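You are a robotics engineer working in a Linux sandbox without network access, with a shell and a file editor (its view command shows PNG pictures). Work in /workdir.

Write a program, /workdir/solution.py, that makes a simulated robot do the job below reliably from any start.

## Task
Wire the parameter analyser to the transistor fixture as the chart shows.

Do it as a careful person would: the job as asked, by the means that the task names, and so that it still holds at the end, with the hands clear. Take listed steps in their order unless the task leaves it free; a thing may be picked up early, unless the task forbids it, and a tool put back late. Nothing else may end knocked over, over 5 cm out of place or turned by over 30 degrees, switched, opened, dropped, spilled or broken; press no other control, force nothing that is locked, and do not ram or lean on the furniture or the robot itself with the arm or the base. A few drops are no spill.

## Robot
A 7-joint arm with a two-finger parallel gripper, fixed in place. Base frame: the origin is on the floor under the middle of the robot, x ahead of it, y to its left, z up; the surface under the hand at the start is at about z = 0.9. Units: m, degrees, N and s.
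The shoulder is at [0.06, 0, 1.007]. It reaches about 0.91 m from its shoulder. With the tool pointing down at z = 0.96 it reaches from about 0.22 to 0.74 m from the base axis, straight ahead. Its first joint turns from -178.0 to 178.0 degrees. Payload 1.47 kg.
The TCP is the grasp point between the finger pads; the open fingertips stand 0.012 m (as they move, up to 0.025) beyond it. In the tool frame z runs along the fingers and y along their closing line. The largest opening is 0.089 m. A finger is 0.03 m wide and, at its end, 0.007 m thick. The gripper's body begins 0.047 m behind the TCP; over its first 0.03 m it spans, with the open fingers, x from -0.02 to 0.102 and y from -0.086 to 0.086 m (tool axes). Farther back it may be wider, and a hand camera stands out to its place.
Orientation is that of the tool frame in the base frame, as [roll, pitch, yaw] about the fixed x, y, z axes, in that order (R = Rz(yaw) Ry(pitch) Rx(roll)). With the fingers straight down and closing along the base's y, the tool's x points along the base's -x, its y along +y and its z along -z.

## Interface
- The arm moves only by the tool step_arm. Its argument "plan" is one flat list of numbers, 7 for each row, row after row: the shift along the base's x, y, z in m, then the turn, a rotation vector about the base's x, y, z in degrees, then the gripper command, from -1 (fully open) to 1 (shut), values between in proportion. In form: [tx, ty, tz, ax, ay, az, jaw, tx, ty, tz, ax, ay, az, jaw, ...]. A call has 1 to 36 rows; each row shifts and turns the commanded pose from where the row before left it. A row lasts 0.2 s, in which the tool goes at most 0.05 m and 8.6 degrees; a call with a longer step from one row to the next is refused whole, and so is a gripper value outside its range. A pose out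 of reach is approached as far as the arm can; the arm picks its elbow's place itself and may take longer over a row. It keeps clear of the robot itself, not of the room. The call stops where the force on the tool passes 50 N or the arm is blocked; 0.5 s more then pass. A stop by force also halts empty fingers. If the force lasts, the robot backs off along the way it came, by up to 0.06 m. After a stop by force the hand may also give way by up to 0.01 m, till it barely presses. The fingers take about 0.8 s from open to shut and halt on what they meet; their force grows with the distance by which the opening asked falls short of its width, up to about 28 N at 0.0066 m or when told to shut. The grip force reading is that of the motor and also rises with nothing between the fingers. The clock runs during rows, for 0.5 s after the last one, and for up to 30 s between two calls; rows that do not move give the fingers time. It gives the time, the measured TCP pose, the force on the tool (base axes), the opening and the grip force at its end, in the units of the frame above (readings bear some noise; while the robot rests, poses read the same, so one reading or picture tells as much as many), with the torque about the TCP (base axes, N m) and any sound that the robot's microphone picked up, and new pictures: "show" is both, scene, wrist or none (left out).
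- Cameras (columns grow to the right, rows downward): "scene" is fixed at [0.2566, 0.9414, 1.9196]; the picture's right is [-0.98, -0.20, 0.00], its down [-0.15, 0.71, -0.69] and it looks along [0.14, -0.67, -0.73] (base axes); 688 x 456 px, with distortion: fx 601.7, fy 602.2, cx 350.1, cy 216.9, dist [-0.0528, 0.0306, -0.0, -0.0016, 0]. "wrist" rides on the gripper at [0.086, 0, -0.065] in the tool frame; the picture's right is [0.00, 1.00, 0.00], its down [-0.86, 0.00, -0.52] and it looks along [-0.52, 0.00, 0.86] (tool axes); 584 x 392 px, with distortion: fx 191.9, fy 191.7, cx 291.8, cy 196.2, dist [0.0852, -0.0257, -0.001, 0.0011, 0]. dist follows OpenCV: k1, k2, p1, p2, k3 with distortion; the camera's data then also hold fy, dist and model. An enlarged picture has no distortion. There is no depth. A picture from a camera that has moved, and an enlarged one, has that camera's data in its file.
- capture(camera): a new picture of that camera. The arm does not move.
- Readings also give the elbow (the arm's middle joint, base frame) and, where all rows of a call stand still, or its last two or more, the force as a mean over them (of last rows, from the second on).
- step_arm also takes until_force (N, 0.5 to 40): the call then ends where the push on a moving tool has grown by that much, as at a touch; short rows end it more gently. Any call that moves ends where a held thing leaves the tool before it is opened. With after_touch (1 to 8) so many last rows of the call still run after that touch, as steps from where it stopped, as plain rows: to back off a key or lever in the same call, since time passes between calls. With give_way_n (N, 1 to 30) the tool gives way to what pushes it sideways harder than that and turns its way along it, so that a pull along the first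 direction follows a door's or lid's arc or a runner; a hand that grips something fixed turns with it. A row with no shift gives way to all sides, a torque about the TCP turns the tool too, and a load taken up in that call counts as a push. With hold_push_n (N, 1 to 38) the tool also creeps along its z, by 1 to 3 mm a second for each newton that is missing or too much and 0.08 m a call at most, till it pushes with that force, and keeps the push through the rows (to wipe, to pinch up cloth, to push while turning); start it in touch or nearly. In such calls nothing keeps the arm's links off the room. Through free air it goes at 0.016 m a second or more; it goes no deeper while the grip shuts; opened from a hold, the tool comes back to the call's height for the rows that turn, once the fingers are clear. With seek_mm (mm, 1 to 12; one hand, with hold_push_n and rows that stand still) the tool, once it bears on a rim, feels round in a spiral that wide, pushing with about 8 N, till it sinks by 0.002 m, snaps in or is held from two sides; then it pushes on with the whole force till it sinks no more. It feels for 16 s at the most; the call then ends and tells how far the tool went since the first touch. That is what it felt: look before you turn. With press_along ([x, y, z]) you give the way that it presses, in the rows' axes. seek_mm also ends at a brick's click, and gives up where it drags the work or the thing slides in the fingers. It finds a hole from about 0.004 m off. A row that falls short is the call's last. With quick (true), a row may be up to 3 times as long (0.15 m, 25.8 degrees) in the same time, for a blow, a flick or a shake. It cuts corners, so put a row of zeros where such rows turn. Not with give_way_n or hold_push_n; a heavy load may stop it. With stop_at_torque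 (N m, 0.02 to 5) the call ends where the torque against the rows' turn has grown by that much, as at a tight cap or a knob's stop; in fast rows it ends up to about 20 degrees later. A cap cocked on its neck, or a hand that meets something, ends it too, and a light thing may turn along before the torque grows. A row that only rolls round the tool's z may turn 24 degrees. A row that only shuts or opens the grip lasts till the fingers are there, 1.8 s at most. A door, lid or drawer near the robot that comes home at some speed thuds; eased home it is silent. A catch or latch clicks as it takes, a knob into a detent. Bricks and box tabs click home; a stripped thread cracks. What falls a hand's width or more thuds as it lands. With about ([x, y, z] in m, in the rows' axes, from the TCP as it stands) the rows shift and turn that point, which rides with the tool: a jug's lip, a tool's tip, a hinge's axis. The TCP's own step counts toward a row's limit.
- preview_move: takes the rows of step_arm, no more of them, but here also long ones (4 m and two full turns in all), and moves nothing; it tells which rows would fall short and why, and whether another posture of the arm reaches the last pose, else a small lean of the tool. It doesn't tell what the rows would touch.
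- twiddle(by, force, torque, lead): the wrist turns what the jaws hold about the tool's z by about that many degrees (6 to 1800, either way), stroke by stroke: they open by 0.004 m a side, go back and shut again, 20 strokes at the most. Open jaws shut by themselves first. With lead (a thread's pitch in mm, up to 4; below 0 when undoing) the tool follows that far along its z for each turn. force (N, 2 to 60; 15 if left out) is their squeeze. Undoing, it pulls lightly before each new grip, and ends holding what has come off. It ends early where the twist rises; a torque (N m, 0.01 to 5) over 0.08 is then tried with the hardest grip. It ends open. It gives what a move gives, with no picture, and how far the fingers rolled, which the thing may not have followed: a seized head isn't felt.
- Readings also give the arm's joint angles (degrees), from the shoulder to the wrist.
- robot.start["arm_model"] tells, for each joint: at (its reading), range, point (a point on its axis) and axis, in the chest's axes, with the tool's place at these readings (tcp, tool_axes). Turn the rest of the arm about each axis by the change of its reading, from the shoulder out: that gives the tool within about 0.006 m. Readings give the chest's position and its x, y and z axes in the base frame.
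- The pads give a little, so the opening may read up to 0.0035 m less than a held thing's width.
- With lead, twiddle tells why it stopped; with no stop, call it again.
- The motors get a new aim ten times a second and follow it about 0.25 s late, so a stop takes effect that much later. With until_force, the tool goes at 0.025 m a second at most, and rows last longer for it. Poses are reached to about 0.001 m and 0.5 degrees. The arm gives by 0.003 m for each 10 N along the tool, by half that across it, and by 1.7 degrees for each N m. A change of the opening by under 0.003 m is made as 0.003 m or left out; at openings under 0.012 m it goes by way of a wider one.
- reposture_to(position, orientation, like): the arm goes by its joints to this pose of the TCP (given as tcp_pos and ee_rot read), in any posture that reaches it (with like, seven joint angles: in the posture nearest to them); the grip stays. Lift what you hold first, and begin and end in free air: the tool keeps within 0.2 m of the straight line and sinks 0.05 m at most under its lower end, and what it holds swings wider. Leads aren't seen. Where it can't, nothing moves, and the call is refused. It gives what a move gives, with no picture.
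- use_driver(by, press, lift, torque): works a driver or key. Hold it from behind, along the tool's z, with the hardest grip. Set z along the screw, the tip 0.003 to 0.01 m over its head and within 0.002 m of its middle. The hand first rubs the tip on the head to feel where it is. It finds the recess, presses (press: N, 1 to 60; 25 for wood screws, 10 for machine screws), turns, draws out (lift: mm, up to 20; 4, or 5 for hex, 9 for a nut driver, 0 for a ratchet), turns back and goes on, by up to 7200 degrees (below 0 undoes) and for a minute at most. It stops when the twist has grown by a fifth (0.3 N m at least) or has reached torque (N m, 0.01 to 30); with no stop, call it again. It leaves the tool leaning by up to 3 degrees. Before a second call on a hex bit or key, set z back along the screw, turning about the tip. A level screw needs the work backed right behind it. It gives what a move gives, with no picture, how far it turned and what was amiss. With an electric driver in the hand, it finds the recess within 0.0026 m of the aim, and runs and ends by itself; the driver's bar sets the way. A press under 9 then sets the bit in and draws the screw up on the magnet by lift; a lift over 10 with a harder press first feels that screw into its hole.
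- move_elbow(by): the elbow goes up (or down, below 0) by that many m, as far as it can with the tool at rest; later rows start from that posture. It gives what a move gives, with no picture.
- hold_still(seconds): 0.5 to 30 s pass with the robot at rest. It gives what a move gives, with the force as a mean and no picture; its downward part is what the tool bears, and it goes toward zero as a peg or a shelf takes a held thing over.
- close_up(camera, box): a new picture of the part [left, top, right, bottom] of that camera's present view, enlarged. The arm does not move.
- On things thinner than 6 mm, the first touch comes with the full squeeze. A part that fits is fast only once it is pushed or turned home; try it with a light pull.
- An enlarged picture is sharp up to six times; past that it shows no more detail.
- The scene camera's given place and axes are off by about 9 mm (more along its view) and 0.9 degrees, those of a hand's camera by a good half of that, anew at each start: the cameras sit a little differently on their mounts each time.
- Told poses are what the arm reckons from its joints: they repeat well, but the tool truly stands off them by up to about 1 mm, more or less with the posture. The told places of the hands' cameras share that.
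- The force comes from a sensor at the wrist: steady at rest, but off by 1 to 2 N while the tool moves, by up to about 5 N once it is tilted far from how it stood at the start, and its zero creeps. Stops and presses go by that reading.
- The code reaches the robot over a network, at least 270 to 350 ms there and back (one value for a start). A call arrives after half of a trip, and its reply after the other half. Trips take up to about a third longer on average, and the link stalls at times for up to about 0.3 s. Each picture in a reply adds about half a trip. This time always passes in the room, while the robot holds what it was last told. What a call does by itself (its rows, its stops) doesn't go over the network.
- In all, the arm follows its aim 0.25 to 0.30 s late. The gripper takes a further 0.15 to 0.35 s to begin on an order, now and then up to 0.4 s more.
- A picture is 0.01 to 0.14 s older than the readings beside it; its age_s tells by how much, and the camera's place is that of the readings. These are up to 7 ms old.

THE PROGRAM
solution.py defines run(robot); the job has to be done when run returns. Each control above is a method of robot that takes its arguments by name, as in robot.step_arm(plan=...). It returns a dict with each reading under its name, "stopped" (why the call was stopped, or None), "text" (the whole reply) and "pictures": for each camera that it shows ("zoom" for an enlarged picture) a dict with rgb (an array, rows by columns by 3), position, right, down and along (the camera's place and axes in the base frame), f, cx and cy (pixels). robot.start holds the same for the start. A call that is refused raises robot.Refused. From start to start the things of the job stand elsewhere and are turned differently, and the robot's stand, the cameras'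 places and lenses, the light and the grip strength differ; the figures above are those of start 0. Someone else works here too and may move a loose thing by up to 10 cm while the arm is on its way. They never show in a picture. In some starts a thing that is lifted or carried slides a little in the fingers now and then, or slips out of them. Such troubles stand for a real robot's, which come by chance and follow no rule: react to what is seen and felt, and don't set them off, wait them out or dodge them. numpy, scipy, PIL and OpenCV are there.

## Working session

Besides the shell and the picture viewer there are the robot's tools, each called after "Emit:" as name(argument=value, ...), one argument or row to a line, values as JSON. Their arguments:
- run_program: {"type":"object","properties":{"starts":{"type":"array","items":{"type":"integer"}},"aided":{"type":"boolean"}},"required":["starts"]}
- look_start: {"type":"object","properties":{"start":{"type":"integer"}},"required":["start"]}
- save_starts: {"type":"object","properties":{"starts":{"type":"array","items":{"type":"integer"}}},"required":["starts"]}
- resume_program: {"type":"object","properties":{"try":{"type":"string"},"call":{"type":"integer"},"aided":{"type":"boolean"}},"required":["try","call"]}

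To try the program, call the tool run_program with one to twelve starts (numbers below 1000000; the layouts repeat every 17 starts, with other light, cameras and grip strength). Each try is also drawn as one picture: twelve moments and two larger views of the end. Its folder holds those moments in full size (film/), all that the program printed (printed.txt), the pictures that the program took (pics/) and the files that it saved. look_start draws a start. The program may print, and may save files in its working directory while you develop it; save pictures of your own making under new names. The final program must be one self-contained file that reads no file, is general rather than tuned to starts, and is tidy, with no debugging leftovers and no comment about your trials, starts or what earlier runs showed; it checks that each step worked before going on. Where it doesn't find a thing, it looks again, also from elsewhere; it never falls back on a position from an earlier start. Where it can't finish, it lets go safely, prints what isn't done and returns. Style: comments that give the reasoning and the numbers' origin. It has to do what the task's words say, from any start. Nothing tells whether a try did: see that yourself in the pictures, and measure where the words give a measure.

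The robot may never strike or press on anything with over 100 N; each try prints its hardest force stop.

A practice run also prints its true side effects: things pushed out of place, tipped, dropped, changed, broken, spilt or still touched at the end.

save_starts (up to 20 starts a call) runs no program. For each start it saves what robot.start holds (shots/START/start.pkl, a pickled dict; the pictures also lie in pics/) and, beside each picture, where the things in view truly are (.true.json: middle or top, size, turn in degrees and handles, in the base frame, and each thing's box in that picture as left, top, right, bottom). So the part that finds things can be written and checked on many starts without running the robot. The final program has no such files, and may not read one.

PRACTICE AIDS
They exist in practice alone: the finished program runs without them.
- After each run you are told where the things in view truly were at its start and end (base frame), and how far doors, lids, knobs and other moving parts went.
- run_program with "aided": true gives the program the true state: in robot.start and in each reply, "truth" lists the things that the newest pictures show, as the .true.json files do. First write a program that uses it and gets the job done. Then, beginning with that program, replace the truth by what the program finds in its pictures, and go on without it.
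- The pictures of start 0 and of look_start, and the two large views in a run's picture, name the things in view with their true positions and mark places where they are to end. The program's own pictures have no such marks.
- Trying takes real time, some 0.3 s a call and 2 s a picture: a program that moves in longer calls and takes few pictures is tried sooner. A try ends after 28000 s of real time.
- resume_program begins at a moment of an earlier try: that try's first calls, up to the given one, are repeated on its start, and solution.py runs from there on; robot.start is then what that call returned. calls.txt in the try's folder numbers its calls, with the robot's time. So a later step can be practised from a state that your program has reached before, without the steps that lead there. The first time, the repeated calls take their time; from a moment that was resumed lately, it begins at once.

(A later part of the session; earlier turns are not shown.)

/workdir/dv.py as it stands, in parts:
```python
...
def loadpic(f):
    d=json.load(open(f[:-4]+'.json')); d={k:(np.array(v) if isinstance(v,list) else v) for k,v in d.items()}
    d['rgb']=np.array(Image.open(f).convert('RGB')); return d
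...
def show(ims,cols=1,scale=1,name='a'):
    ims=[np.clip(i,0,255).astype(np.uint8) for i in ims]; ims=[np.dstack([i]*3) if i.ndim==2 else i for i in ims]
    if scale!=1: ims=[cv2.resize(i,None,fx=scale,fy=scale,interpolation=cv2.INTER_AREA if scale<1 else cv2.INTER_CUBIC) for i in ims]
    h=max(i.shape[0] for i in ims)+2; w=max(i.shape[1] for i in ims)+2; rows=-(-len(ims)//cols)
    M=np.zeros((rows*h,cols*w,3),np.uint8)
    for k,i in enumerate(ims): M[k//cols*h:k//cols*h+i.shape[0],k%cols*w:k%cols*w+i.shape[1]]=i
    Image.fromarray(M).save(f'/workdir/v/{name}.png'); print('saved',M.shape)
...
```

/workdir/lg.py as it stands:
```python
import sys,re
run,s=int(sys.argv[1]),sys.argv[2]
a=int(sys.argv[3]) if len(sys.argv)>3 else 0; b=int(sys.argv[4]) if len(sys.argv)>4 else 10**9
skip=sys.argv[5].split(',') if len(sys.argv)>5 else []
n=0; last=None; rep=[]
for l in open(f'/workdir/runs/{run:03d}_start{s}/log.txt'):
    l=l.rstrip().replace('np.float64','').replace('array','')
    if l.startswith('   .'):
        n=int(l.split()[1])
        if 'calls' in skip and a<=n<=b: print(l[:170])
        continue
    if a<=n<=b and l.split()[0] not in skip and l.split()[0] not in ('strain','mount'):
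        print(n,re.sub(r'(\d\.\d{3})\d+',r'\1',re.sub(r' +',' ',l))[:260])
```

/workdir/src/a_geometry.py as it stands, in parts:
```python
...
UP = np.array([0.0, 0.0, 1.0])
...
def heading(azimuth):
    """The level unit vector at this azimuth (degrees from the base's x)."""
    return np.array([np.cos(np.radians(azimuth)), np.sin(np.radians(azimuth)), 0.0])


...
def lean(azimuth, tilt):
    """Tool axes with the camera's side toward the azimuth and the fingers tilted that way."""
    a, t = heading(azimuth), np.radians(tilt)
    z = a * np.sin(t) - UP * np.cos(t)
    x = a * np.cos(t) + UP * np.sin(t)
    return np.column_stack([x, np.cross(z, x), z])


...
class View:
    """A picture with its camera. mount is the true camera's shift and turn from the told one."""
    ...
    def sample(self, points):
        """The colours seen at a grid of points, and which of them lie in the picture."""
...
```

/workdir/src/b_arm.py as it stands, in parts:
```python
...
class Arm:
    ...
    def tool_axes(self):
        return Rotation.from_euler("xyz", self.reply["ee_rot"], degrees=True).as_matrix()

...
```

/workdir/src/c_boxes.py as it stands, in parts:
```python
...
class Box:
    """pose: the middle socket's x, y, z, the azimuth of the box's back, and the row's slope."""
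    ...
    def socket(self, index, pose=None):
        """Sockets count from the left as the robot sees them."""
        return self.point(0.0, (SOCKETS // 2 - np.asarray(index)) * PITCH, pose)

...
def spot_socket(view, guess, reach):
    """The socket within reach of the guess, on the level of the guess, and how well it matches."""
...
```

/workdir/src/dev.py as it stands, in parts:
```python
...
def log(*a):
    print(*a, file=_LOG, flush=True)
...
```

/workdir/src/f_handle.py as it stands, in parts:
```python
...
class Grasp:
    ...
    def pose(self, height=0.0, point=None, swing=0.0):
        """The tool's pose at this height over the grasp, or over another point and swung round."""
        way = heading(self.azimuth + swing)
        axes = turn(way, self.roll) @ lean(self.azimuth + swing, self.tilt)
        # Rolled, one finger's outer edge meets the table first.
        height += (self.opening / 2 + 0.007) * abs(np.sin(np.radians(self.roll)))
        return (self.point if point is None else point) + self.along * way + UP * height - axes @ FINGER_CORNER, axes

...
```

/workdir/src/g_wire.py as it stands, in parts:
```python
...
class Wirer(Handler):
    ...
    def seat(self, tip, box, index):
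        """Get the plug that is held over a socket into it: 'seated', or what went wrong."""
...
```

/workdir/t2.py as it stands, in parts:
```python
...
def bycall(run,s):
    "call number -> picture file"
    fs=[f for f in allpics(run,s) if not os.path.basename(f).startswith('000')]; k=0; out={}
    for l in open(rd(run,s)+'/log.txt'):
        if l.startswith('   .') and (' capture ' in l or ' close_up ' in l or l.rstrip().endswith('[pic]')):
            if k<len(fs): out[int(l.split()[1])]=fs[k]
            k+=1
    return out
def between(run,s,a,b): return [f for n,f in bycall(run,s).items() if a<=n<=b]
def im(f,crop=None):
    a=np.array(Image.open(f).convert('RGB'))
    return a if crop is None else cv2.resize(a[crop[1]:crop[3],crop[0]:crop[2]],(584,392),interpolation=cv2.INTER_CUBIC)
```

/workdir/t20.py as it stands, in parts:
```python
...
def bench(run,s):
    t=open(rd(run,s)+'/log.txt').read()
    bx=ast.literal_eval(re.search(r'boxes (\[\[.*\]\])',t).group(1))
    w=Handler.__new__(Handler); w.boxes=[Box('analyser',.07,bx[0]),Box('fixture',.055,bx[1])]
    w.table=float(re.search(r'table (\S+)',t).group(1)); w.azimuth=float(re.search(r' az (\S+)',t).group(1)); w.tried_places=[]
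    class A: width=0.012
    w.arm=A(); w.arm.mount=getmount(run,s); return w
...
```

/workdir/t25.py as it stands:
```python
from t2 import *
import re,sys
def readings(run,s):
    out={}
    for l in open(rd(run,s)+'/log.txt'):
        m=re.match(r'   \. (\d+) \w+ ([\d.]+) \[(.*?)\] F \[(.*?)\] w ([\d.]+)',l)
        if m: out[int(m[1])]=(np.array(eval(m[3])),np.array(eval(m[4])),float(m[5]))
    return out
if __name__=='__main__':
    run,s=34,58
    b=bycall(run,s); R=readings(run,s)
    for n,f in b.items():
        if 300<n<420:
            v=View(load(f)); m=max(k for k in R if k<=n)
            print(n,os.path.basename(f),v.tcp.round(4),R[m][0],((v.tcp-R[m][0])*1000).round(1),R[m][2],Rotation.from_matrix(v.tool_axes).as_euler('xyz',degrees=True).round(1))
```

```bash
cd /workdir && sed -i 's/View(load(f))/View(loadpic(f))/' t25.py && python3 t25.py
```

```text
301 343_wrist.png [ 0.6465 -0.0505  0.9924] [ 0.6469 -0.0501  0.9923] [-0.4 -0.4  0.1] 0.0207 [-179.5   40.6 -158.8]
319 362_wrist.png [0.3806 0.0061 1.2597] [0.381  0.0063 1.2595] [-0.4 -0.2  0.2] 0.0118 [-179.7  -31.1    1. ]
320 363_zoom.png [0.3806 0.0061 1.2597] [0.381  0.0063 1.2595] [-0.4 -0.2  0.2] 0.0118 [-179.7  -31.1    1. ]
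321 364_zoom.png [0.3806 0.0061 1.2596] [0.381  0.0063 1.2595] [-0.4 -0.2  0.1] 0.0118 [-179.7  -31.1    1. ]
324 368_zoom.png [ 0.4646 -0.2826  1.0171] [ 0.465  -0.282   1.0165] [-0.4 -0.6  0.6] 0.0118 [-180.   -30.9  -95.9]
328 372_wrist.png [ 0.4615 -0.314   0.9282] [ 0.4628 -0.3133  0.9278] [-1.3 -0.7  0.4] 0.0129 [-179.8  -50.   -94.4]
335 380_wrist.png [ 0.6488 -0.0104  1.0069] [ 0.6493 -0.01    1.0069] [-0.5 -0.4  0. ] 0.0133 [-180.    40.1 -158.9]
352 397_wrist.png [ 0.6495 -0.0109  0.9916] [ 0.65   -0.0109  0.9917] [-0.5 -0.  -0.1] 0.0207 [-179.5   40.6 -159. ]
369 415_wrist.png [ 0.6454 -0.0124  0.9871] [ 0.6456 -0.0121  0.9873] [-0.2 -0.3 -0.2] 0.0207 [-179.6   40.5 -158.6]
391 438_wrist.png [ 0.6492 -0.0102  1.0083] [ 0.6492 -0.0103  1.0084] [-0.   0.1 -0.1] 0.0129 [ 179.5   39.8 -159.2]
405 452_wrist.png [ 0.6505 -0.0101  1.0077] [ 0.6509 -0.0102  1.0078] [-0.4  0.1 -0.1] 0.0129 [ 179.9   39.8 -159. ]
419 467_wrist.png [ 0.645  -0.0133  1.0078] [ 0.6455 -0.013   1.0079] [-0.5 -0.3 -0.1] 0.0129 [ 179.8   40.1 -159.2]
```

```bash
cd /workdir && python3 lg.py 34 58 563 700 push; python3 lg.py 34 55 371 690 push,rough,others| cut -c1-200; python3 lg.py 34 61 937 1051 push,rough | cut -c1-200;  python3 lg.py 34 62 617 714 push,rough | cut -c1-200
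```

```text
563 ===== orange analyser 1
568 rough [(([0.486, 0.327, 0.906]), (96.5), 0.89), (([ 0.597, -0.042, 0.906]), (31.0), 0.58), (([ 0.555, -0.069, 0.906]), (-147.5), 0.51), (([ 0.576, -0.059, 0.906]), (-140.5), 0.51)]
571 close [(([0.486, 0.325, 0.908]), (98.0), 0.96)]
571 others [('red', ([0.408, 0.313, 0.908]), (89.5), 0.81)]
571 take [0.486 0.325 0.900] az 98 tilt 50 roll 0 open 0.022 crowding 0.0
573 landed 0.8
575 width 0.013
575 tip [13.069 0. 48.908]
579 touch -0.2
656 TROUBLE the plug did not go into the analyser: missed
657 ===== orange analyser 1
662 rough [(([0.491, 0.364, 0.906]), (-167.5), 0.66), (([0.538 , 0.372, 0.906]), (9.5), 0.56), (([0.594, 0.029 , 0.906]), (-10.5), 0.55), (([0.550, 0.368, 0.906]), (125.5), 0.54)]
665 close [(([0.491 , 0.364, 0.908]), (-169.0), 0.97)]
665 others []
665 relocate to [0.450 0.345 0.900] swing -75.0 failures 0
665 take [0.491 0.364 0.900] az 11 tilt 50 roll 0 open 0.022 crowding 0.0
667 landed 0.7
669 width 0.012
674 ===== orange analyser 1
679 rough [(([0.457, 0.358, 0.906]), (-176.0), 0.61), (([0.592, 0.015, 0.906]), (-5.0), 0.58), (([0.501, 0.357, 0.906]), (-7.5), 0.55)]
682 close [(([0.456, 0.359, 0.908]), (172.5), 0.95)]
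682 others [('red', ([0.406, 0.313, 0.908]), (89.5), 0.73)]
682 take [0.456 0.359 0.900] az 163 tilt 50 roll 0 open 0.026 crowding 0.0
684 landed 0.7
686 width 0.013
686 tip [12.713 0. 49.128]
690 touch -0.8
371 ===== yellow analyser 4
376 measured analyser [ 0.672 0.230 0.970 -0.207 -0.001 ] 0.982
383 close []
387 close [(([0.517, 0.462, 0.908]), (69.4), 0.94)]
387 relocate to [0.476 0.461 0.900] swing 6.499 failures 1
387 take [0.517 0.462 0.900] az 69 tilt 50 roll 0 open 0.022 crowding 0.0
389 landed 0.9
391 width 0.013
396 ===== yellow analyser 4
404 close []
408 close [(([0.477, 0.459, 0.908]), (74.9), 0.93)]
408 take [0.477 0.459 0.900] az 75 tilt 50 roll 0 open 0.022 crowding 0.0
410 landed 0.8
412 width 0.013
412 tip [12.769 -0. 51.022]
416 touch -3.2
497 TROUBLE the plug did not go into the analyser: missed
498 ===== yellow analyser 4
506 close []
510 close [(([0.478, 0.459, 0.908]), (73.9), 0.89)]
510 relocate to [0.518 0.459 0.900] swing 1.999 failures 1
510 take [0.478 0.459 0.900] az 74 tilt 50 roll 0 open 0.022 crowding 0.0
512 landed 1.0
514 width 0.013
519 ===== yellow analyser 4
527 close []
531 close [(([0.516, 0.461, 0.908]), (66.4), 0.92)]
531 relocate to [0.476 0.461 0.900] swing 9.500 failures 2
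536 cord grasp [0.513 0.404 0.900] -46.780 cost 0.044 54
536 take [0.513 0.404 0.900] az -47 tilt 0 roll 0 open 0.013 crowding 0.0
538 landed 1.6
540 width 0.002
545 ===== yellow analyser 4
553 close []
557 close [(([0.456, 0.458 , 0.908]), (83.9), 0.9)]
557 take [0.456 0.458 0.900] az 84 tilt 50 roll 0 open 0.022 crowding 6.4
559 landed 0.9
561 width 0.013
561 tip [10.760 0. 53.006]
565 touch -3.6
648 TROUBLE the plug did not go into the analyser: missed
649 ===== yellow fixture 5
657 close []
661 close [(([ 0.576, -0.161, 0.908]), (-92.1), 0.97)]
661 take [ 0.576 -0.161 0.900] az -62 tilt 50 roll 0 open 0.031 crowding 1.7
663 landed 0.5
665 width 0.013
665 tip [11.327 -0. 49.152]
669 touch -0.1
687 ===== white analyser 6
937 ===== red analyser 0
945 close []
949 close []
955 measured fixture [ 0.631 -0.196 0.956 7.879 -0.002] 0.848
962 close []
966 close [(([0.468, 0.027, 0.908]), (70.6), 0.74)]
966 others []
966 take [0.468 0.027 0.900] az 71 tilt 50 roll 0 open 0.022 crowding 39.4
968 landed 6.5
970 width 0.012
970 tip [ 9.286 0. 53.350]
974 touch -1.4
617 ===== white fixture 4
625 close [(([ 0.535 , -0.070, 0.908]), (-126.4), 0.97)]
625 others []
625 take [ 0.535 -0.070 0.900] az -96 tilt 50 roll 0 open 0.034 crowding 11.9
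627 landed -0.1
629 width 0.013
629 tip [10.943 -0. 51.849]
633 touch 5.4
713 TROUBLE the plug did not go into the fixture: missed
714 ===== white fixture 4
```

```bash
cd /workdir && cat > t26.py <<'E'
from t2 import *
ims=[]
for s,a,b in ((58,563,600),(55,396,440),(62,617,660),(61,937,990)):
    fs=between(34,s,a,b); print(s,[os.path.basename(f) for f in fs])
    z=[i for i,f in enumerate(fs) if 'zoom' in f][-1]
    ims+= [im(fs[z]), im(fs[z+1],(192,180,392,314)), im(fs[z+2],(192,180,392,314))]
show(ims,3,0.8)
E
python3 t26.py
```

```text
58 ['619_wrist.png', '620_zoom.png', '621_zoom.png', '625_zoom.png', '629_wrist.png', '636_wrist.png', '646_wrist.png']
55 ['444_wrist.png', '445_zoom.png', '446_zoom.png', '449_zoom.png', '454_zoom.png', '458_wrist.png', '466_wrist.png', '476_wrist.png', '486_wrist.png']
62 ['678_wrist.png', '679_zoom.png', '680_zoom.png', '683_zoom.png', '687_wrist.png', '694_wrist.png', '705_wrist.png', '716_wrist.png']
61 ['1002_zoom.png', '1005_wrist.png', '1006_zoom.png', '1007_zoom.png', '1010_zoom.png', '1014_zoom.png', '1018_wrist.png', '1020_zoom.png', '1022_wrist.png', '1023_zoom.png', '1024_zoom.png', '1027_zoom.png', '1031_zoom.png', '1036_wrist.png', '1043_wrist.png', '1053_wrist.png']
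saved (1264, 1407, 3)
```

View /workdir/v/a.png

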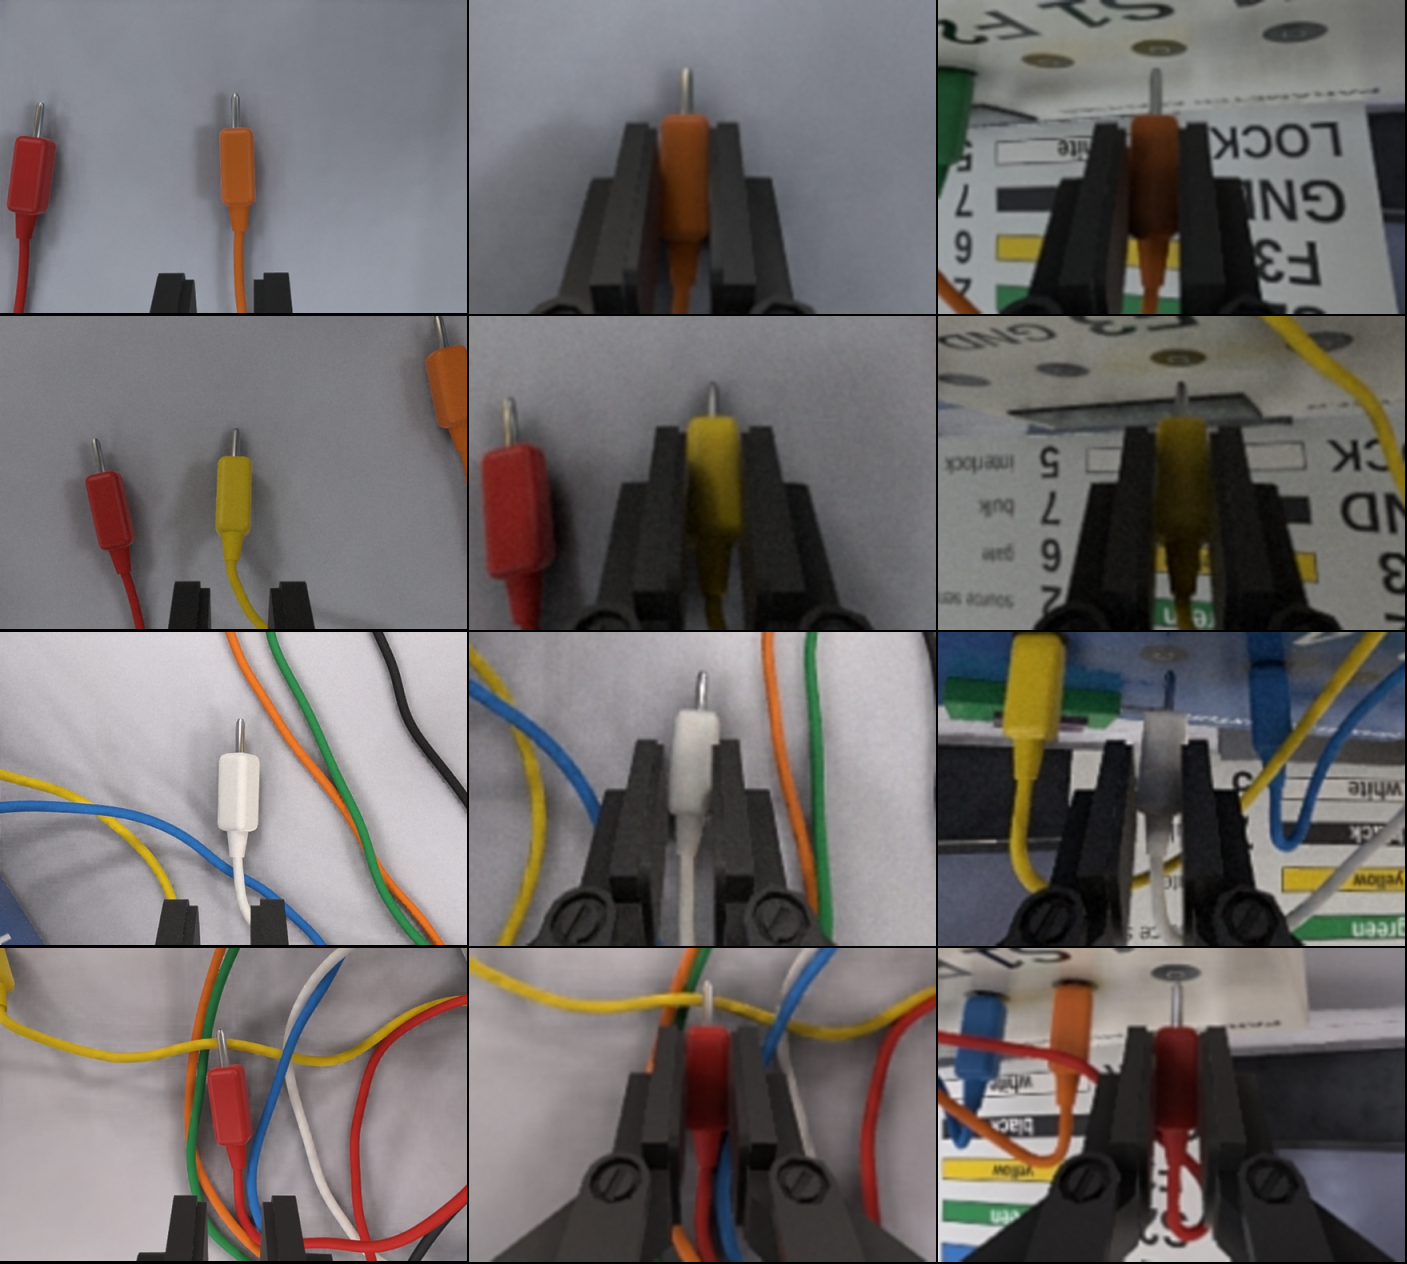

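```bash
cd /workdir && cat > t26.py <<'E'
from t2 import *
b=bycall(34,55)
print([(n,os.path.basename(f)) for n,f in b.items() if 78<=n<=100 or 380<=n<=420 or 505<n<566])
ims=[]
for n in (86,387,408,510,557,661):
    k=[m for m in b if m<=n and 'zoom' in b[m]][-1]
    a=im(b[k]); ims.append(cv2.resize(a[110:300,220:370],None,fx=2,fy=2,interpolation=cv2.INTER_CUBIC))
show(ims,6,0.75)
E
python3 t26.py; python3 lg.py 34 55 78 372 rough,others | cut -c1-190
```

```text
[(81, '104_wrist.png'), (82, '105_zoom.png'), (83, '106_zoom.png'), (86, '109_zoom.png'), (90, '114_zoom.png'), (94, '119_wrist.png'), (380, '424_zoom.png'), (383, '427_zoom.png'), (387, '432_zoom.png'), (391, '436_wrist.png'), (399, '444_wrist.png'), (400, '445_zoom.png'), (401, '446_zoom.png'), (404, '449_zoom.png'), (408, '454_zoom.png'), (412, '458_wrist.png'), (419, '466_wrist.png'), (506, '556_zoom.png'), (510, '560_zoom.png'), (514, '564_wrist.png'), (522, '572_wrist.png'), (523, '573_zoom.png'), (524, '574_zoom.png'), (527, '578_zoom.png'), (531, '582_zoom.png'), (536, '587_zoom.png'), (540, '591_wrist.png'), (548, '599_wrist.png'), (549, '600_zoom.png'), (550, '601_zoom.png'), (553, '605_zoom.png'), (557, '609_zoom.png'), (561, '613_wrist.png')]
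saved (287, 1362, 3)
78 ===== yellow analyser 4
86 close []
90 close [(([0.517, 0.473 , 0.908]), (89.4), 0.95)]
90 take [0.517 0.473 0.900] az 89 tilt 50 roll 0 open 0.022 crowding 0.0
92 landed 1.1
94 width 0.013
94 tip [12.819 -0. 51.120]
98 touch -1.8
117 push stuck 0.2:3(1) 3.6:3(1) 3.7:6(2) 4.7:8(2) 7.6:7(2) 7.7:10(2) 8.0:11(2) 8.3:13(1) 8.8:15(2) R 9.9:14(1) 9.9:18(2) 10.0:19(1)
135 push stuck 15.4:3(1) 15.6:6(2) 15.6:8(1) 15.8:11(2) 15.8:13(1) R 16.0:12(1) 15.8:15(1) 15.8:18(1) 17.4:19(1) 17.4:22(4) 17.4:24(2)
154 push stuck 17.3:3(3) 17.5:6(1) 17.4:9(2) 17.4:11(3) 17.4:14(5) R 17.2:13(2) 17.1:15(2) 17.1:18(1) 17.4:20(2) 17.2:24(2) 17.2:26(2) 17.2:29(2)
157 swept -0.04
171 push missed 5.0:3(1) 5.2:6(1) 5.2:8(1) 5.1:11(2) 5.1:13(1) R 5.2:14(1) 5.0:15(1)
185 push missed 5.1:4(1) 5.2:6(2) 5.2:9(2) 5.3:11(3) 5.4:13(1) R 5.2:14(2) 5.3:15(2)
198 push missed 5.1:3(1) 5.2:6(1) 5.1:8(1) 5.2:11(3) 5.3:12(1) 5.1:16(2)
211 push missed 5.4:3(1) 5.3:7(2) 5.4:8(1) 5.5:11(2) 5.5:13(2) 5.3:16(1)
230 push stuck 6.1:4(2) 6.5:6(2) 9.6:5(2) 10.1:8(1) 12.1:7(1) 12.8:9(2) 13.2:11(1) 13.7:13(2) 13.9:16(2) R 14.9:14(2) 14.9:17(1) 15.0:19(2)
247 push stuck 16.3:3(0) 16.5:6(1) 16.6:9(2) 16.6:12(2) 16.7:13(2) R 17.0:12(1) 17.0:15(1) 16.9:18(2) 17.0:20(1) 17.4:24(0)
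265 push stuck 16.2:3(2) 16.3:6(3) 16.3:8(3) 16.3:11(3) 16.4:13(3) 16.4:16(1) R 17.1:15(1) 17.2:17(2) 17.5:20(1) 17.4:23(2) 17.5:26(3)
268 swept 0.022
282 push missed 5.4:2(1) 5.6:6(3) 5.5:8(2) 5.5:11(3) 5.6:13(1) R 5.5:13(1) 5.5:16(2)
296 push missed 5.5:4(1) 5.6:6(0) 5.5:8(0) 5.7:11(3) 5.7:14(4) R 5.7:14(3) 5.6:16(1)
310 push missed 5.6:4(2) 5.7:6(2) 5.8:8(1) 5.6:11(2) 5.8:14(4) R 5.8:13(2) 5.9:16(2)
323 push missed 5.7:2(1) 5.8:6(2) 5.7:7(0) 5.8:11(3) 5.9:13(4) 5.8:16(1)
336 push missed 5.7:3(0) 5.9:6(3) 5.7:8(0) 5.8:11(3) 5.8:12(1) 5.9:16(3)
350 push missed 5.6:3(1) 5.8:6(0) 5.8:9(1) 5.8:11(2) 5.7:14(1) R 5.7:14(3) 5.7:16(2)
364 push missed 5.6:3(1) 5.7:6(2) 5.6:8(0) 5.7:11(2) 5.6:14(2) R 5.7:14(3) 5.7:16(1)
370 TROUBLE the plug did not go into the analyser: missed
371 ===== yellow analyser 4
```

View /workdir/v/a.png

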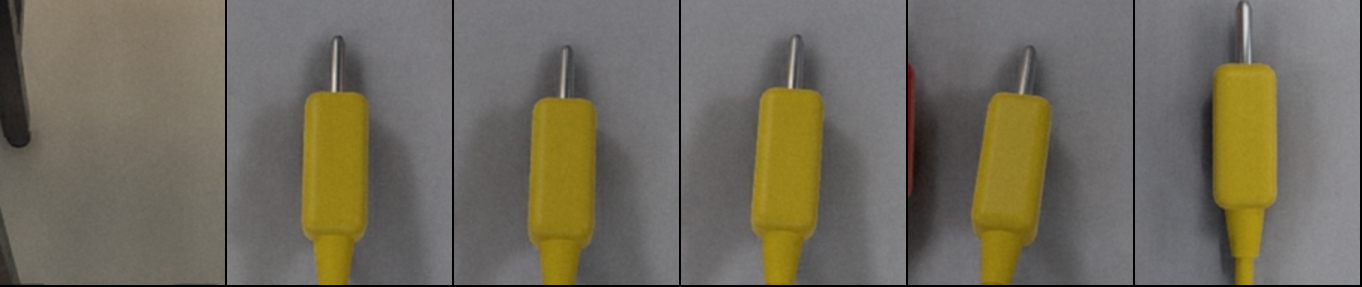

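```bash
cd /workdir; cat t20.py | head -30
```

```text
from t2 import *
def bench(run,s):
    t=open(rd(run,s)+'/log.txt').read()
    bx=ast.literal_eval(re.search(r'boxes (\[\[.*\]\])',t).group(1))
    w=Handler.__new__(Handler); w.boxes=[Box('analyser',.07,bx[0]),Box('fixture',.055,bx[1])]
    w.table=float(re.search(r'table (\S+)',t).group(1)); w.azimuth=float(re.search(r' az (\S+)',t).group(1)); w.tried_places=[]
    class A: width=0.012
    w.arm=A(); w.arm.mount=getmount(run,s); return w
def mapat(run,s,n,w=None):
    "map from the overlook whose last picture is call n"
    w=w or bench(run,s); b=bycall(run,s); ks=[k for k in b if k<=n][-3:]
    vs=[View(loadpic(b[k]),w.arm.mount) for k in ks]; level=UP*(w.table+PLUG_WIDTH/2)
    w.map=Patch(vs,level_grid(w.ahead*0.5+level,w.azimuth,0.32,0.62,0.0015),w.hidden); return w
def roughs(run,s):
    n=0; out=[]
    for l in open(rd(run,s)+'/log.txt'):
        w=l.split()
        if w and w[0]=='.': n=int(w[1])
        if w and w[0]=='=====': col=w[1]
        if w and w[0]=='rough': out.append((n,col))
    return out
if __name__=='__main__':
    L=[]
    for s in (34,35,36,37,38,39,40,41,42,44,47,48):
        w=mapat(33,s,roughs(33,s)[0][0]); g=w.map.ground
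        warm=(g[...,0]-g[...,2])/g.mean(-1).clip(0.3)
        a=np.clip(w.map.tone*170,0,255); off=(warm>0.07)|(g.mean(-1)<0.6); a[off]=a[off]*0.5+[100,0,0]
        L.append(a)
    show(L,3,0.7)
```

```bash
cd /workdir && cat > t27.py <<'E'
from t20 import *
from t25 import readings
def seats(run,s):
    "per seat(): dict(colour,box,index,tip,touch,first picture,result list)"
    w=bench(run,s); b=bycall(run,s); n=0; out=[]; cur=None; take=None
    for l in open(rd(run,s)+'/log.txt'):
        t=l.split()
        if not t: continue
        nums=lambda x:[float(v) for v in re.findall(r'-?\d+\.?\d*(?:e-?\d+)?',x.replace('float64',''))]
        if t[0]=='.':
            n=int(t[1])
            if cur and t[2]=='capture' and not cur['pics']: cur['pics'].append(b.get(n))
        elif t[0]=='=====': job=t[1:]; cur=None
        elif t[0]=='measured': w.boxes[t[1]=='fixture'].pose=np.array(nums(l)[:5])
        elif t[0]=='take': take=l.strip()
        elif t[0]=='tip': tip=np.array(nums(l))/1000; gp=b.get(n)
        elif t[0]=='touch':
            bx=w.boxes[job[1]=='fixture']
            cur=dict(s=s,n=n,colour=job[0],box=Box(bx.name,bx.height,bx.pose.copy()),index=int(job[2]),tip=tip,touch=float(t[1]),pics=[],res=[],mount=w.arm.mount,take=take,gp=gp); out.append(cur)
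        elif t[0]=='push' and cur: cur['res'].append(t[1][:2])
    return [c for c in out if c['pics'] and c['pics'][0]]
if __name__=='__main__':
    ims=[]
    for s in (58,55,62,61,51,56,57):
        for c in seats(34,s):
            v=View(loadpic(c['pics'][0]),c['mount']); sock=c['box'].socket(c['index'])
            p,sc=spot_socket(v,sock,0.005); y=v.tool_axes[:,1]; al=np.cross(y,UP); al*=np.sign(al@heading(c['box'].azimuth))
            tip=v.tcp+v.tool_axes@c['tip']-UP*c['touch']/1000
            g=tip+UP*np.arange(0.05,-0.012,-0.00025)[:,None,None]+y*np.arange(-0.012,0.0121,0.00025)[:,None]
            a=v.sample(g)[0]; a=a*170/np.percentile(a,80)
            if c['res'][:1]==['mi'] or len(ims)%3==0 or True:
                print(len(ims),s,c['n'],c['colour'],c['box'].name[0],c['index'],'touch',c['touch'],'sock side %.1f along %.1f sc %.2f'%((p-sock)@y*1000,(p-sock)@al*1000,sc),'tool side %.1f'%((tip-sock)@y*1000),' '.join(c['res'][:9])) if 'mi' in c['res'][:1] or s==58 else None
            a[200,:6]=255; a[-6:,48]=255
            cv2.putText(a,str(len(ims))+c['res'][0][0] if c['res'] else '',(2,14),0,0.5,(255,0,255),1)
            ims.append(a)
    show(ims,16,1)
E
python3 t27.py
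```

```text
0 58 66 yellow a 4 touch 3.3 sock side 0.1 along -1.2 sc 0.95 tool side -0.7 se
1 58 101 yellow f 5 touch 0.0 sock side -0.3 along 0.5 sc 0.91 tool side 0.5 se
2 58 133 white a 6 touch 0.3 sock side -0.1 along -2.1 sc 0.94 tool side 0.1 st st se
3 58 202 white f 4 touch 0.1 sock side -0.4 along -0.7 sc 0.93 tool side -0.5 se
4 58 235 green a 3 touch 0.3 sock side -0.2 along -1.6 sc 0.95 tool side -0.7 mi se
5 58 281 green f 1 touch -0.5 sock side -0.5 along -1.3 sc 0.87 tool side -0.4 st se
6 58 332 orange f 0 touch -0.5 sock side 0.1 along -2.2 sc 0.80 tool side 0.8 st st st mi mi mi mi mi mi
7 58 527 orange f 0 touch 0.2 sock side -0.4 along -1.0 sc 0.84 tool side -0.3 st se
8 58 579 orange a 1 touch -0.2 sock side -0.5 along -1.4 sc 0.96 tool side -1.4 mi mi mi mi mi mi mi
9 58 690 orange a 1 touch -0.8 sock side -0.3 along -1.7 sc 0.95 tool side -0.9 se
10 58 723 red f 2 touch -0.2 sock side -4.6 along -1.9 sc 0.41 tool side 0.9 se
11 58 756 red a 0 touch -0.7 sock side -0.4 along -1.3 sc 0.96 tool side -0.9 se
12 58 793 black a 5 touch -0.5 sock side -0.1 along -2.1 sc 0.79 tool side -0.1 se
13 58 828 black f 6 touch -0.5 sock side -0.5 along -1.2 sc 0.89 tool side -0.0 st se
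14 58 877 blue f 3 touch -0.1 sock side -2.7 along -6.6 sc 0.02 tool side 0.1 se
15 58 910 blue a 2 touch -0.2 sock side -0.4 along -1.6 sc 0.95 tool side -0.1 st st st st st
16 58 1068 blue a 2 touch -0.3 sock side -0.8 along -1.7 sc 0.91 tool side -0.2 
18 55 416 yellow a 4 touch -3.2 sock side -0.6 along -2.8 sc 0.94 tool side 0.5 mi mi mi mi mi mi mi
19 55 565 yellow a 4 touch -3.6 sock side -0.6 along -2.1 sc 0.93 tool side 0.2 mi mi mi mi mi mi mi
28 62 633 white f 4 touch 5.4 sock side 0.2 along -1.8 sc 0.86 tool side -1.1 mi mi mi mi mi mi mi
39 61 605 green f 1 touch -0.7 sock side 5.8 along 0.0 sc 0.10 tool side 0.5 mi mi se
44 61 974 red a 0 touch -1.4 sock side 0.3 along -1.4 sc 0.94 tool side 0.6 mi mi mi mi mi mi mi
46 51 207 blue a 2 touch -0.1 sock side 0.4 along -0.6 sc 0.93 tool side 0.9 mi mi mi se
54 51 904 green a 3 touch -2.1 sock side -6.5 along -3.0 sc 0.19 tool side 0.7 mi mi mi mi mi mi mi
59 56 202 green f 1 touch 0.8 sock side 3.8 along 3.9 sc 0.30 tool side 0.9 mi se
61 56 281 black a 5 touch 1.1 sock side 0.1 along -0.6 sc 0.96 tool side 1.9 mi se
73 57 350 white f 4 touch 0.4 sock side -0.6 along -1.7 sc 0.77 tool side -0.8 mi se
saved (1500, 1584, 3)
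```

View /workdir/v/a.png

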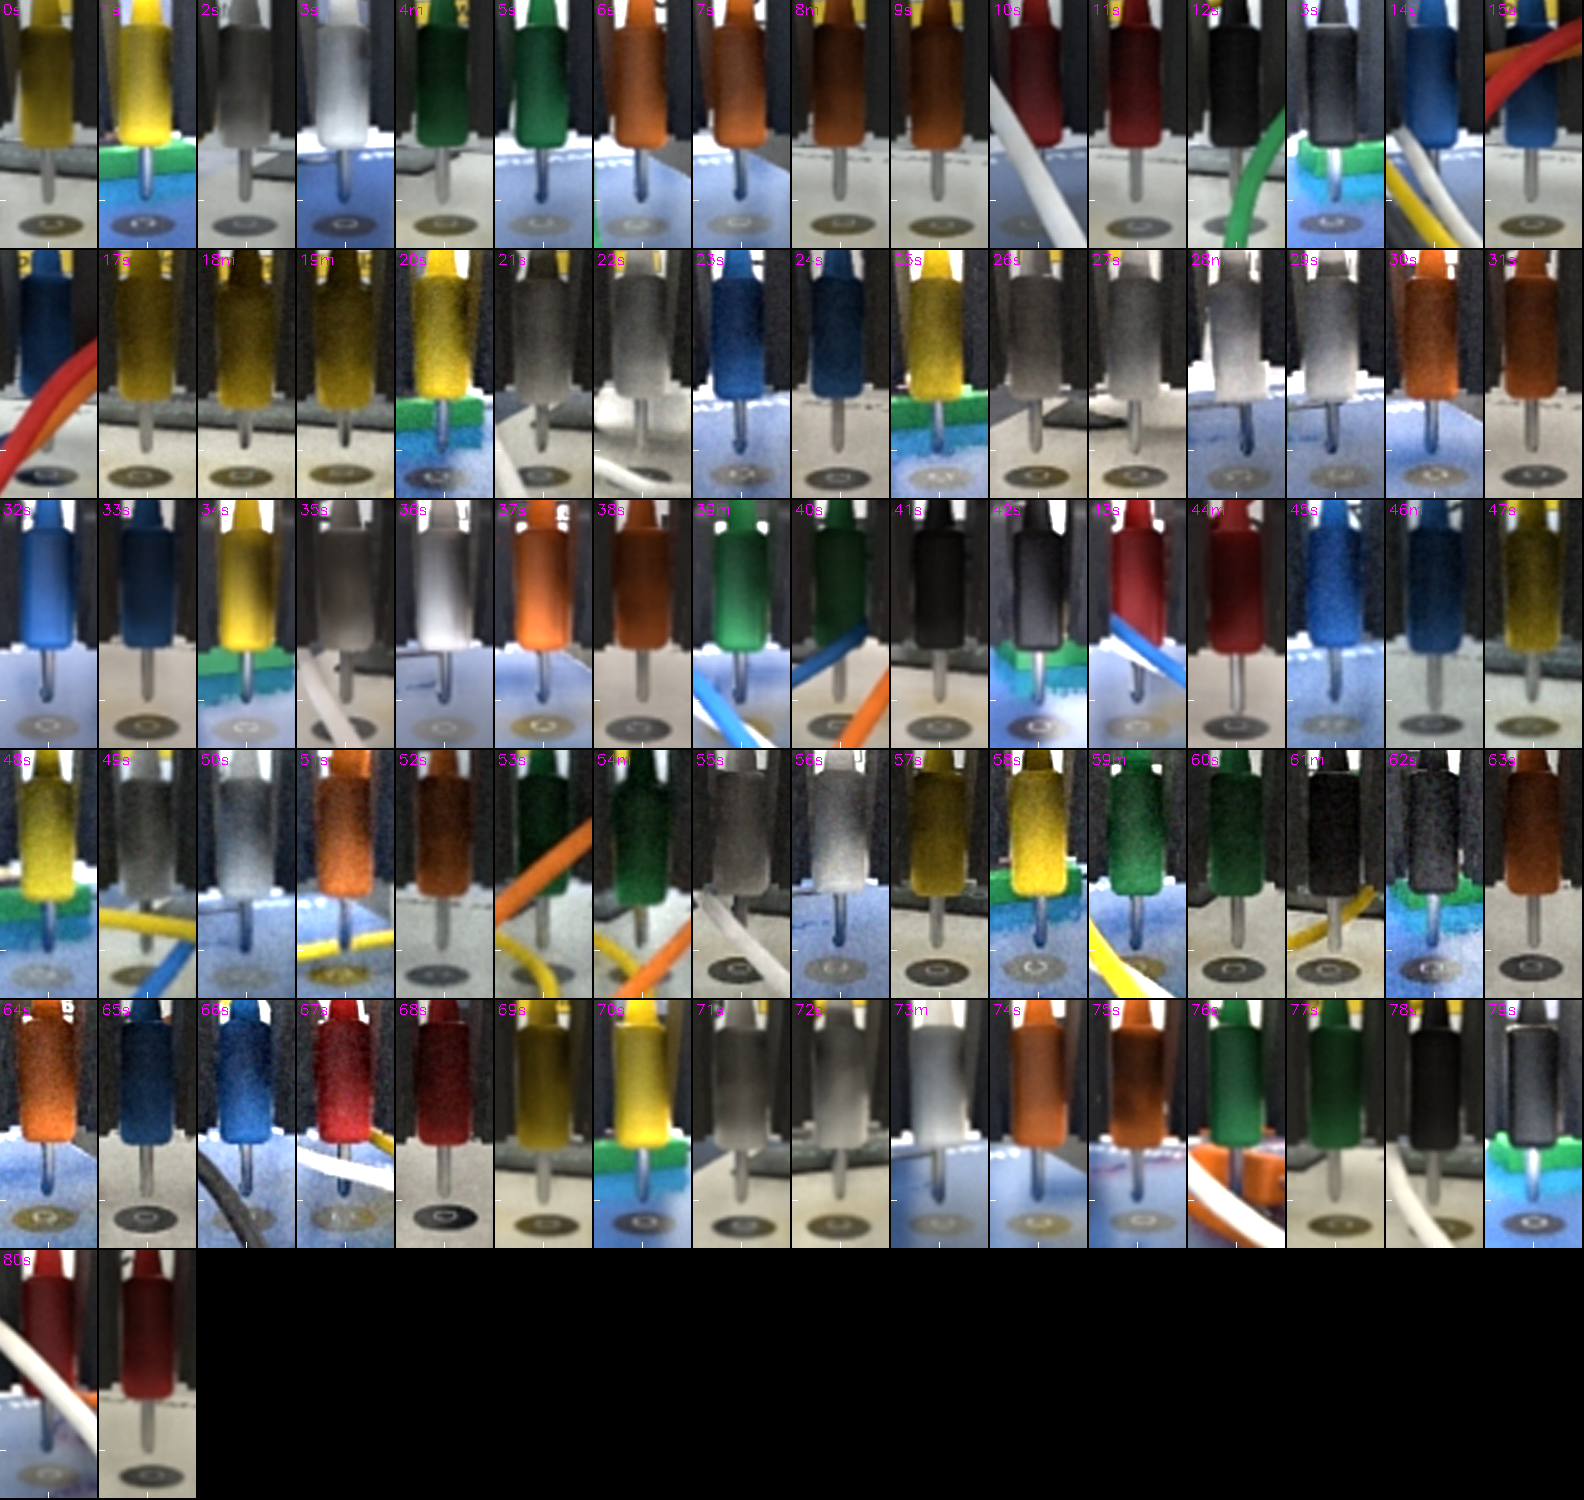

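```bash
cd /workdir && cat > t28.py <<'E'
from t27 import *
def dump(run,s,n0,n1):
    c=[c for c in seats(run,s) if c['n']==n0][0]; b=bycall(run,s); R=readings(run,s)
    v=View(loadpic(c['pics'][0]),c['mount']); sock=c['box'].socket(c['index'])
    axes=lean(c['box'].azimuth+(160 if v.tool_axes[1,0]>0 else -160),-40)
    y=axes[:,1]; al=np.cross(y,UP); al*=np.sign(al@heading(c['box'].azimuth)); tip=c['tip']-UP@axes*c['touch']/1000
    M=np.array([al,y,UP])
    for n in range(n0,n1):
        if n in b:
            v=View(loadpic(b[n])); print(n,'pic tcp',(M@(v.tcp+axes@tip-sock)*1000).round(1),'tip',(M@(v.tcp+v.tool_axes@tip-sock)*1000).round(1),'rot',(M@Rotation.from_matrix(v.tool_axes@axes.T).as_rotvec(degrees=True)).round(2))
        elif n in R: print(n,'    tcp',(M@(R[n][0]+axes@tip-sock)*1000).round(1),'F',(M@R[n][1]).round(1))
if __name__=='__main__': dump(*map(int,sys.argv[1:]))
E
python3 t28.py 34 58 579 612; python3 t28.py 34 58 690 700
```

```text
579     tcp [16.6  6.9 -0. ] F [ 1.   1.  -0.1]
580     tcp [16.5  6.3  5.9] F [ 1.1  0.7 -0.7]
581     tcp [-0.7  0.2  5.5] F [ 1.   0.9 -0.6]
582 pic tcp [-0.3 -1.2  5.6] tip [-0.4 -1.3  5.6] rot [-0.22  0.07  0.04]
583     tcp [-0.5  1.8  5.8] F [ 1.   1.  -0.6]
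584     tcp [-0.9  1.1 -0.2] F [ 1.2  1.  -0.1]
585     tcp [-1.1  1.2 -0.2] F [0.8 0.4 2. ]
586     tcp [-1.2  1.3 -0.3] F [-0.1 -0.7  5.2]
587     tcp [-0.9  1.4 -0.2] F [ 0.2 -0.9  7.4]
588     tcp [-1.2  1.2 -0.3] F [-0.5  0.4  4.9]
589     tcp [-1.5  0.8 -0.5] F [1.6 2.1 2.2]
590     tcp [-1.2 -0.1  6.5] F [ 0.8  0.9 -0.9]
591     tcp [3.1 0.  6. ] F [ 0.8  1.  -0.9]
592 pic tcp [ 3.  -0.4  5.4] tip [ 3.  -0.3  5.4] rot [-0.04 -0.01  0.39]
593     tcp [4.1 0.4 6.8] F [ 0.9  1.2 -0.7]
594     tcp [ 3.5  0.7 -0.3] F [0.7 1.1 0. ]
595     tcp [ 3.3  0.8 -0.3] F [0.4 0.5 2.2]
596     tcp [ 3.3  0.5 -0.3] F [ 0.1 -0.1  5.7]
597     tcp [ 3.4  0.3 -0.3] F [-0.6 -0.4  7.5]
598     tcp [ 3.3  0.4 -0.4] F [-0.1  1.9  5. ]
599     tcp [ 3.4  0.5 -0.3] F [0.5 0.6 3.3]
600     tcp [ 2.8 -0.3  5.5] F [ 0.9  1.1 -0.8]
601     tcp [-2.9 -1.2  5.2] F [ 1.   0.8 -0.9]
602 pic tcp [-2.8 -1.5  5.2] tip [-2.9 -1.4  5.2] rot [ 0.15  0.17 -0.07]
603     tcp [-2.4  0.6  6.3] F [ 1.1  0.9 -0.8]
604     tcp [-2.8  0.9 -0.3] F [ 0.6  0.6 -0.1]
605     tcp [-3.   1.3 -0.5] F [0.3 0.9 2.1]
606     tcp [-2.7  1.  -0.3] F [0.9 0.3 4.7]
607     tcp [-2.9  1.  -0.4] F [-0.5 -0.9  7.1]
608     tcp [-2.9  1.  -0.4] F [0.7 0.9 9.6]
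609     tcp [-3.2  0.9 -0.6] F [1.4 2.  5.1]
610     tcp [-3.   1.  -0.5] F [0.4 1.3 3.5]
611     tcp [-2.7  0.5  6.5] F [ 1.1  1.1 -0.9]
690     tcp [15.9  7.7  0. ] F [ 0.8  0.9 -0.3]
691     tcp [16.   7.1  6.4] F [ 0.9  1.  -1.1]
692     tcp [ 0.4 -0.9  6. ] F [ 1.3  1.  -1.1]
693 pic tcp [ 0.2 -1.   5.9] tip [ 0.2 -0.9  5.8] rot [ 0.16  0.07 -0.11]
694     tcp [-0.3  0.4  5.8] F [ 1.   1.1 -1.1]
695     tcp [ 0.1  0.4 -4.7] F [ 1.7  1.7 -1.1]
696     tcp [ 0.1  0.8 -4.7] F [0.8 0.8 1.6]
697     tcp [ 0.2  0.2 -6.1] F [ 0.4 -0.3  2.9]
698     tcp [ 0.3  0.1 -7.5] F [ 0.  -0.4  3.8]
699     tcp [ 0.   0.2 -7.9] F [1.6 0.7 6.1]
```

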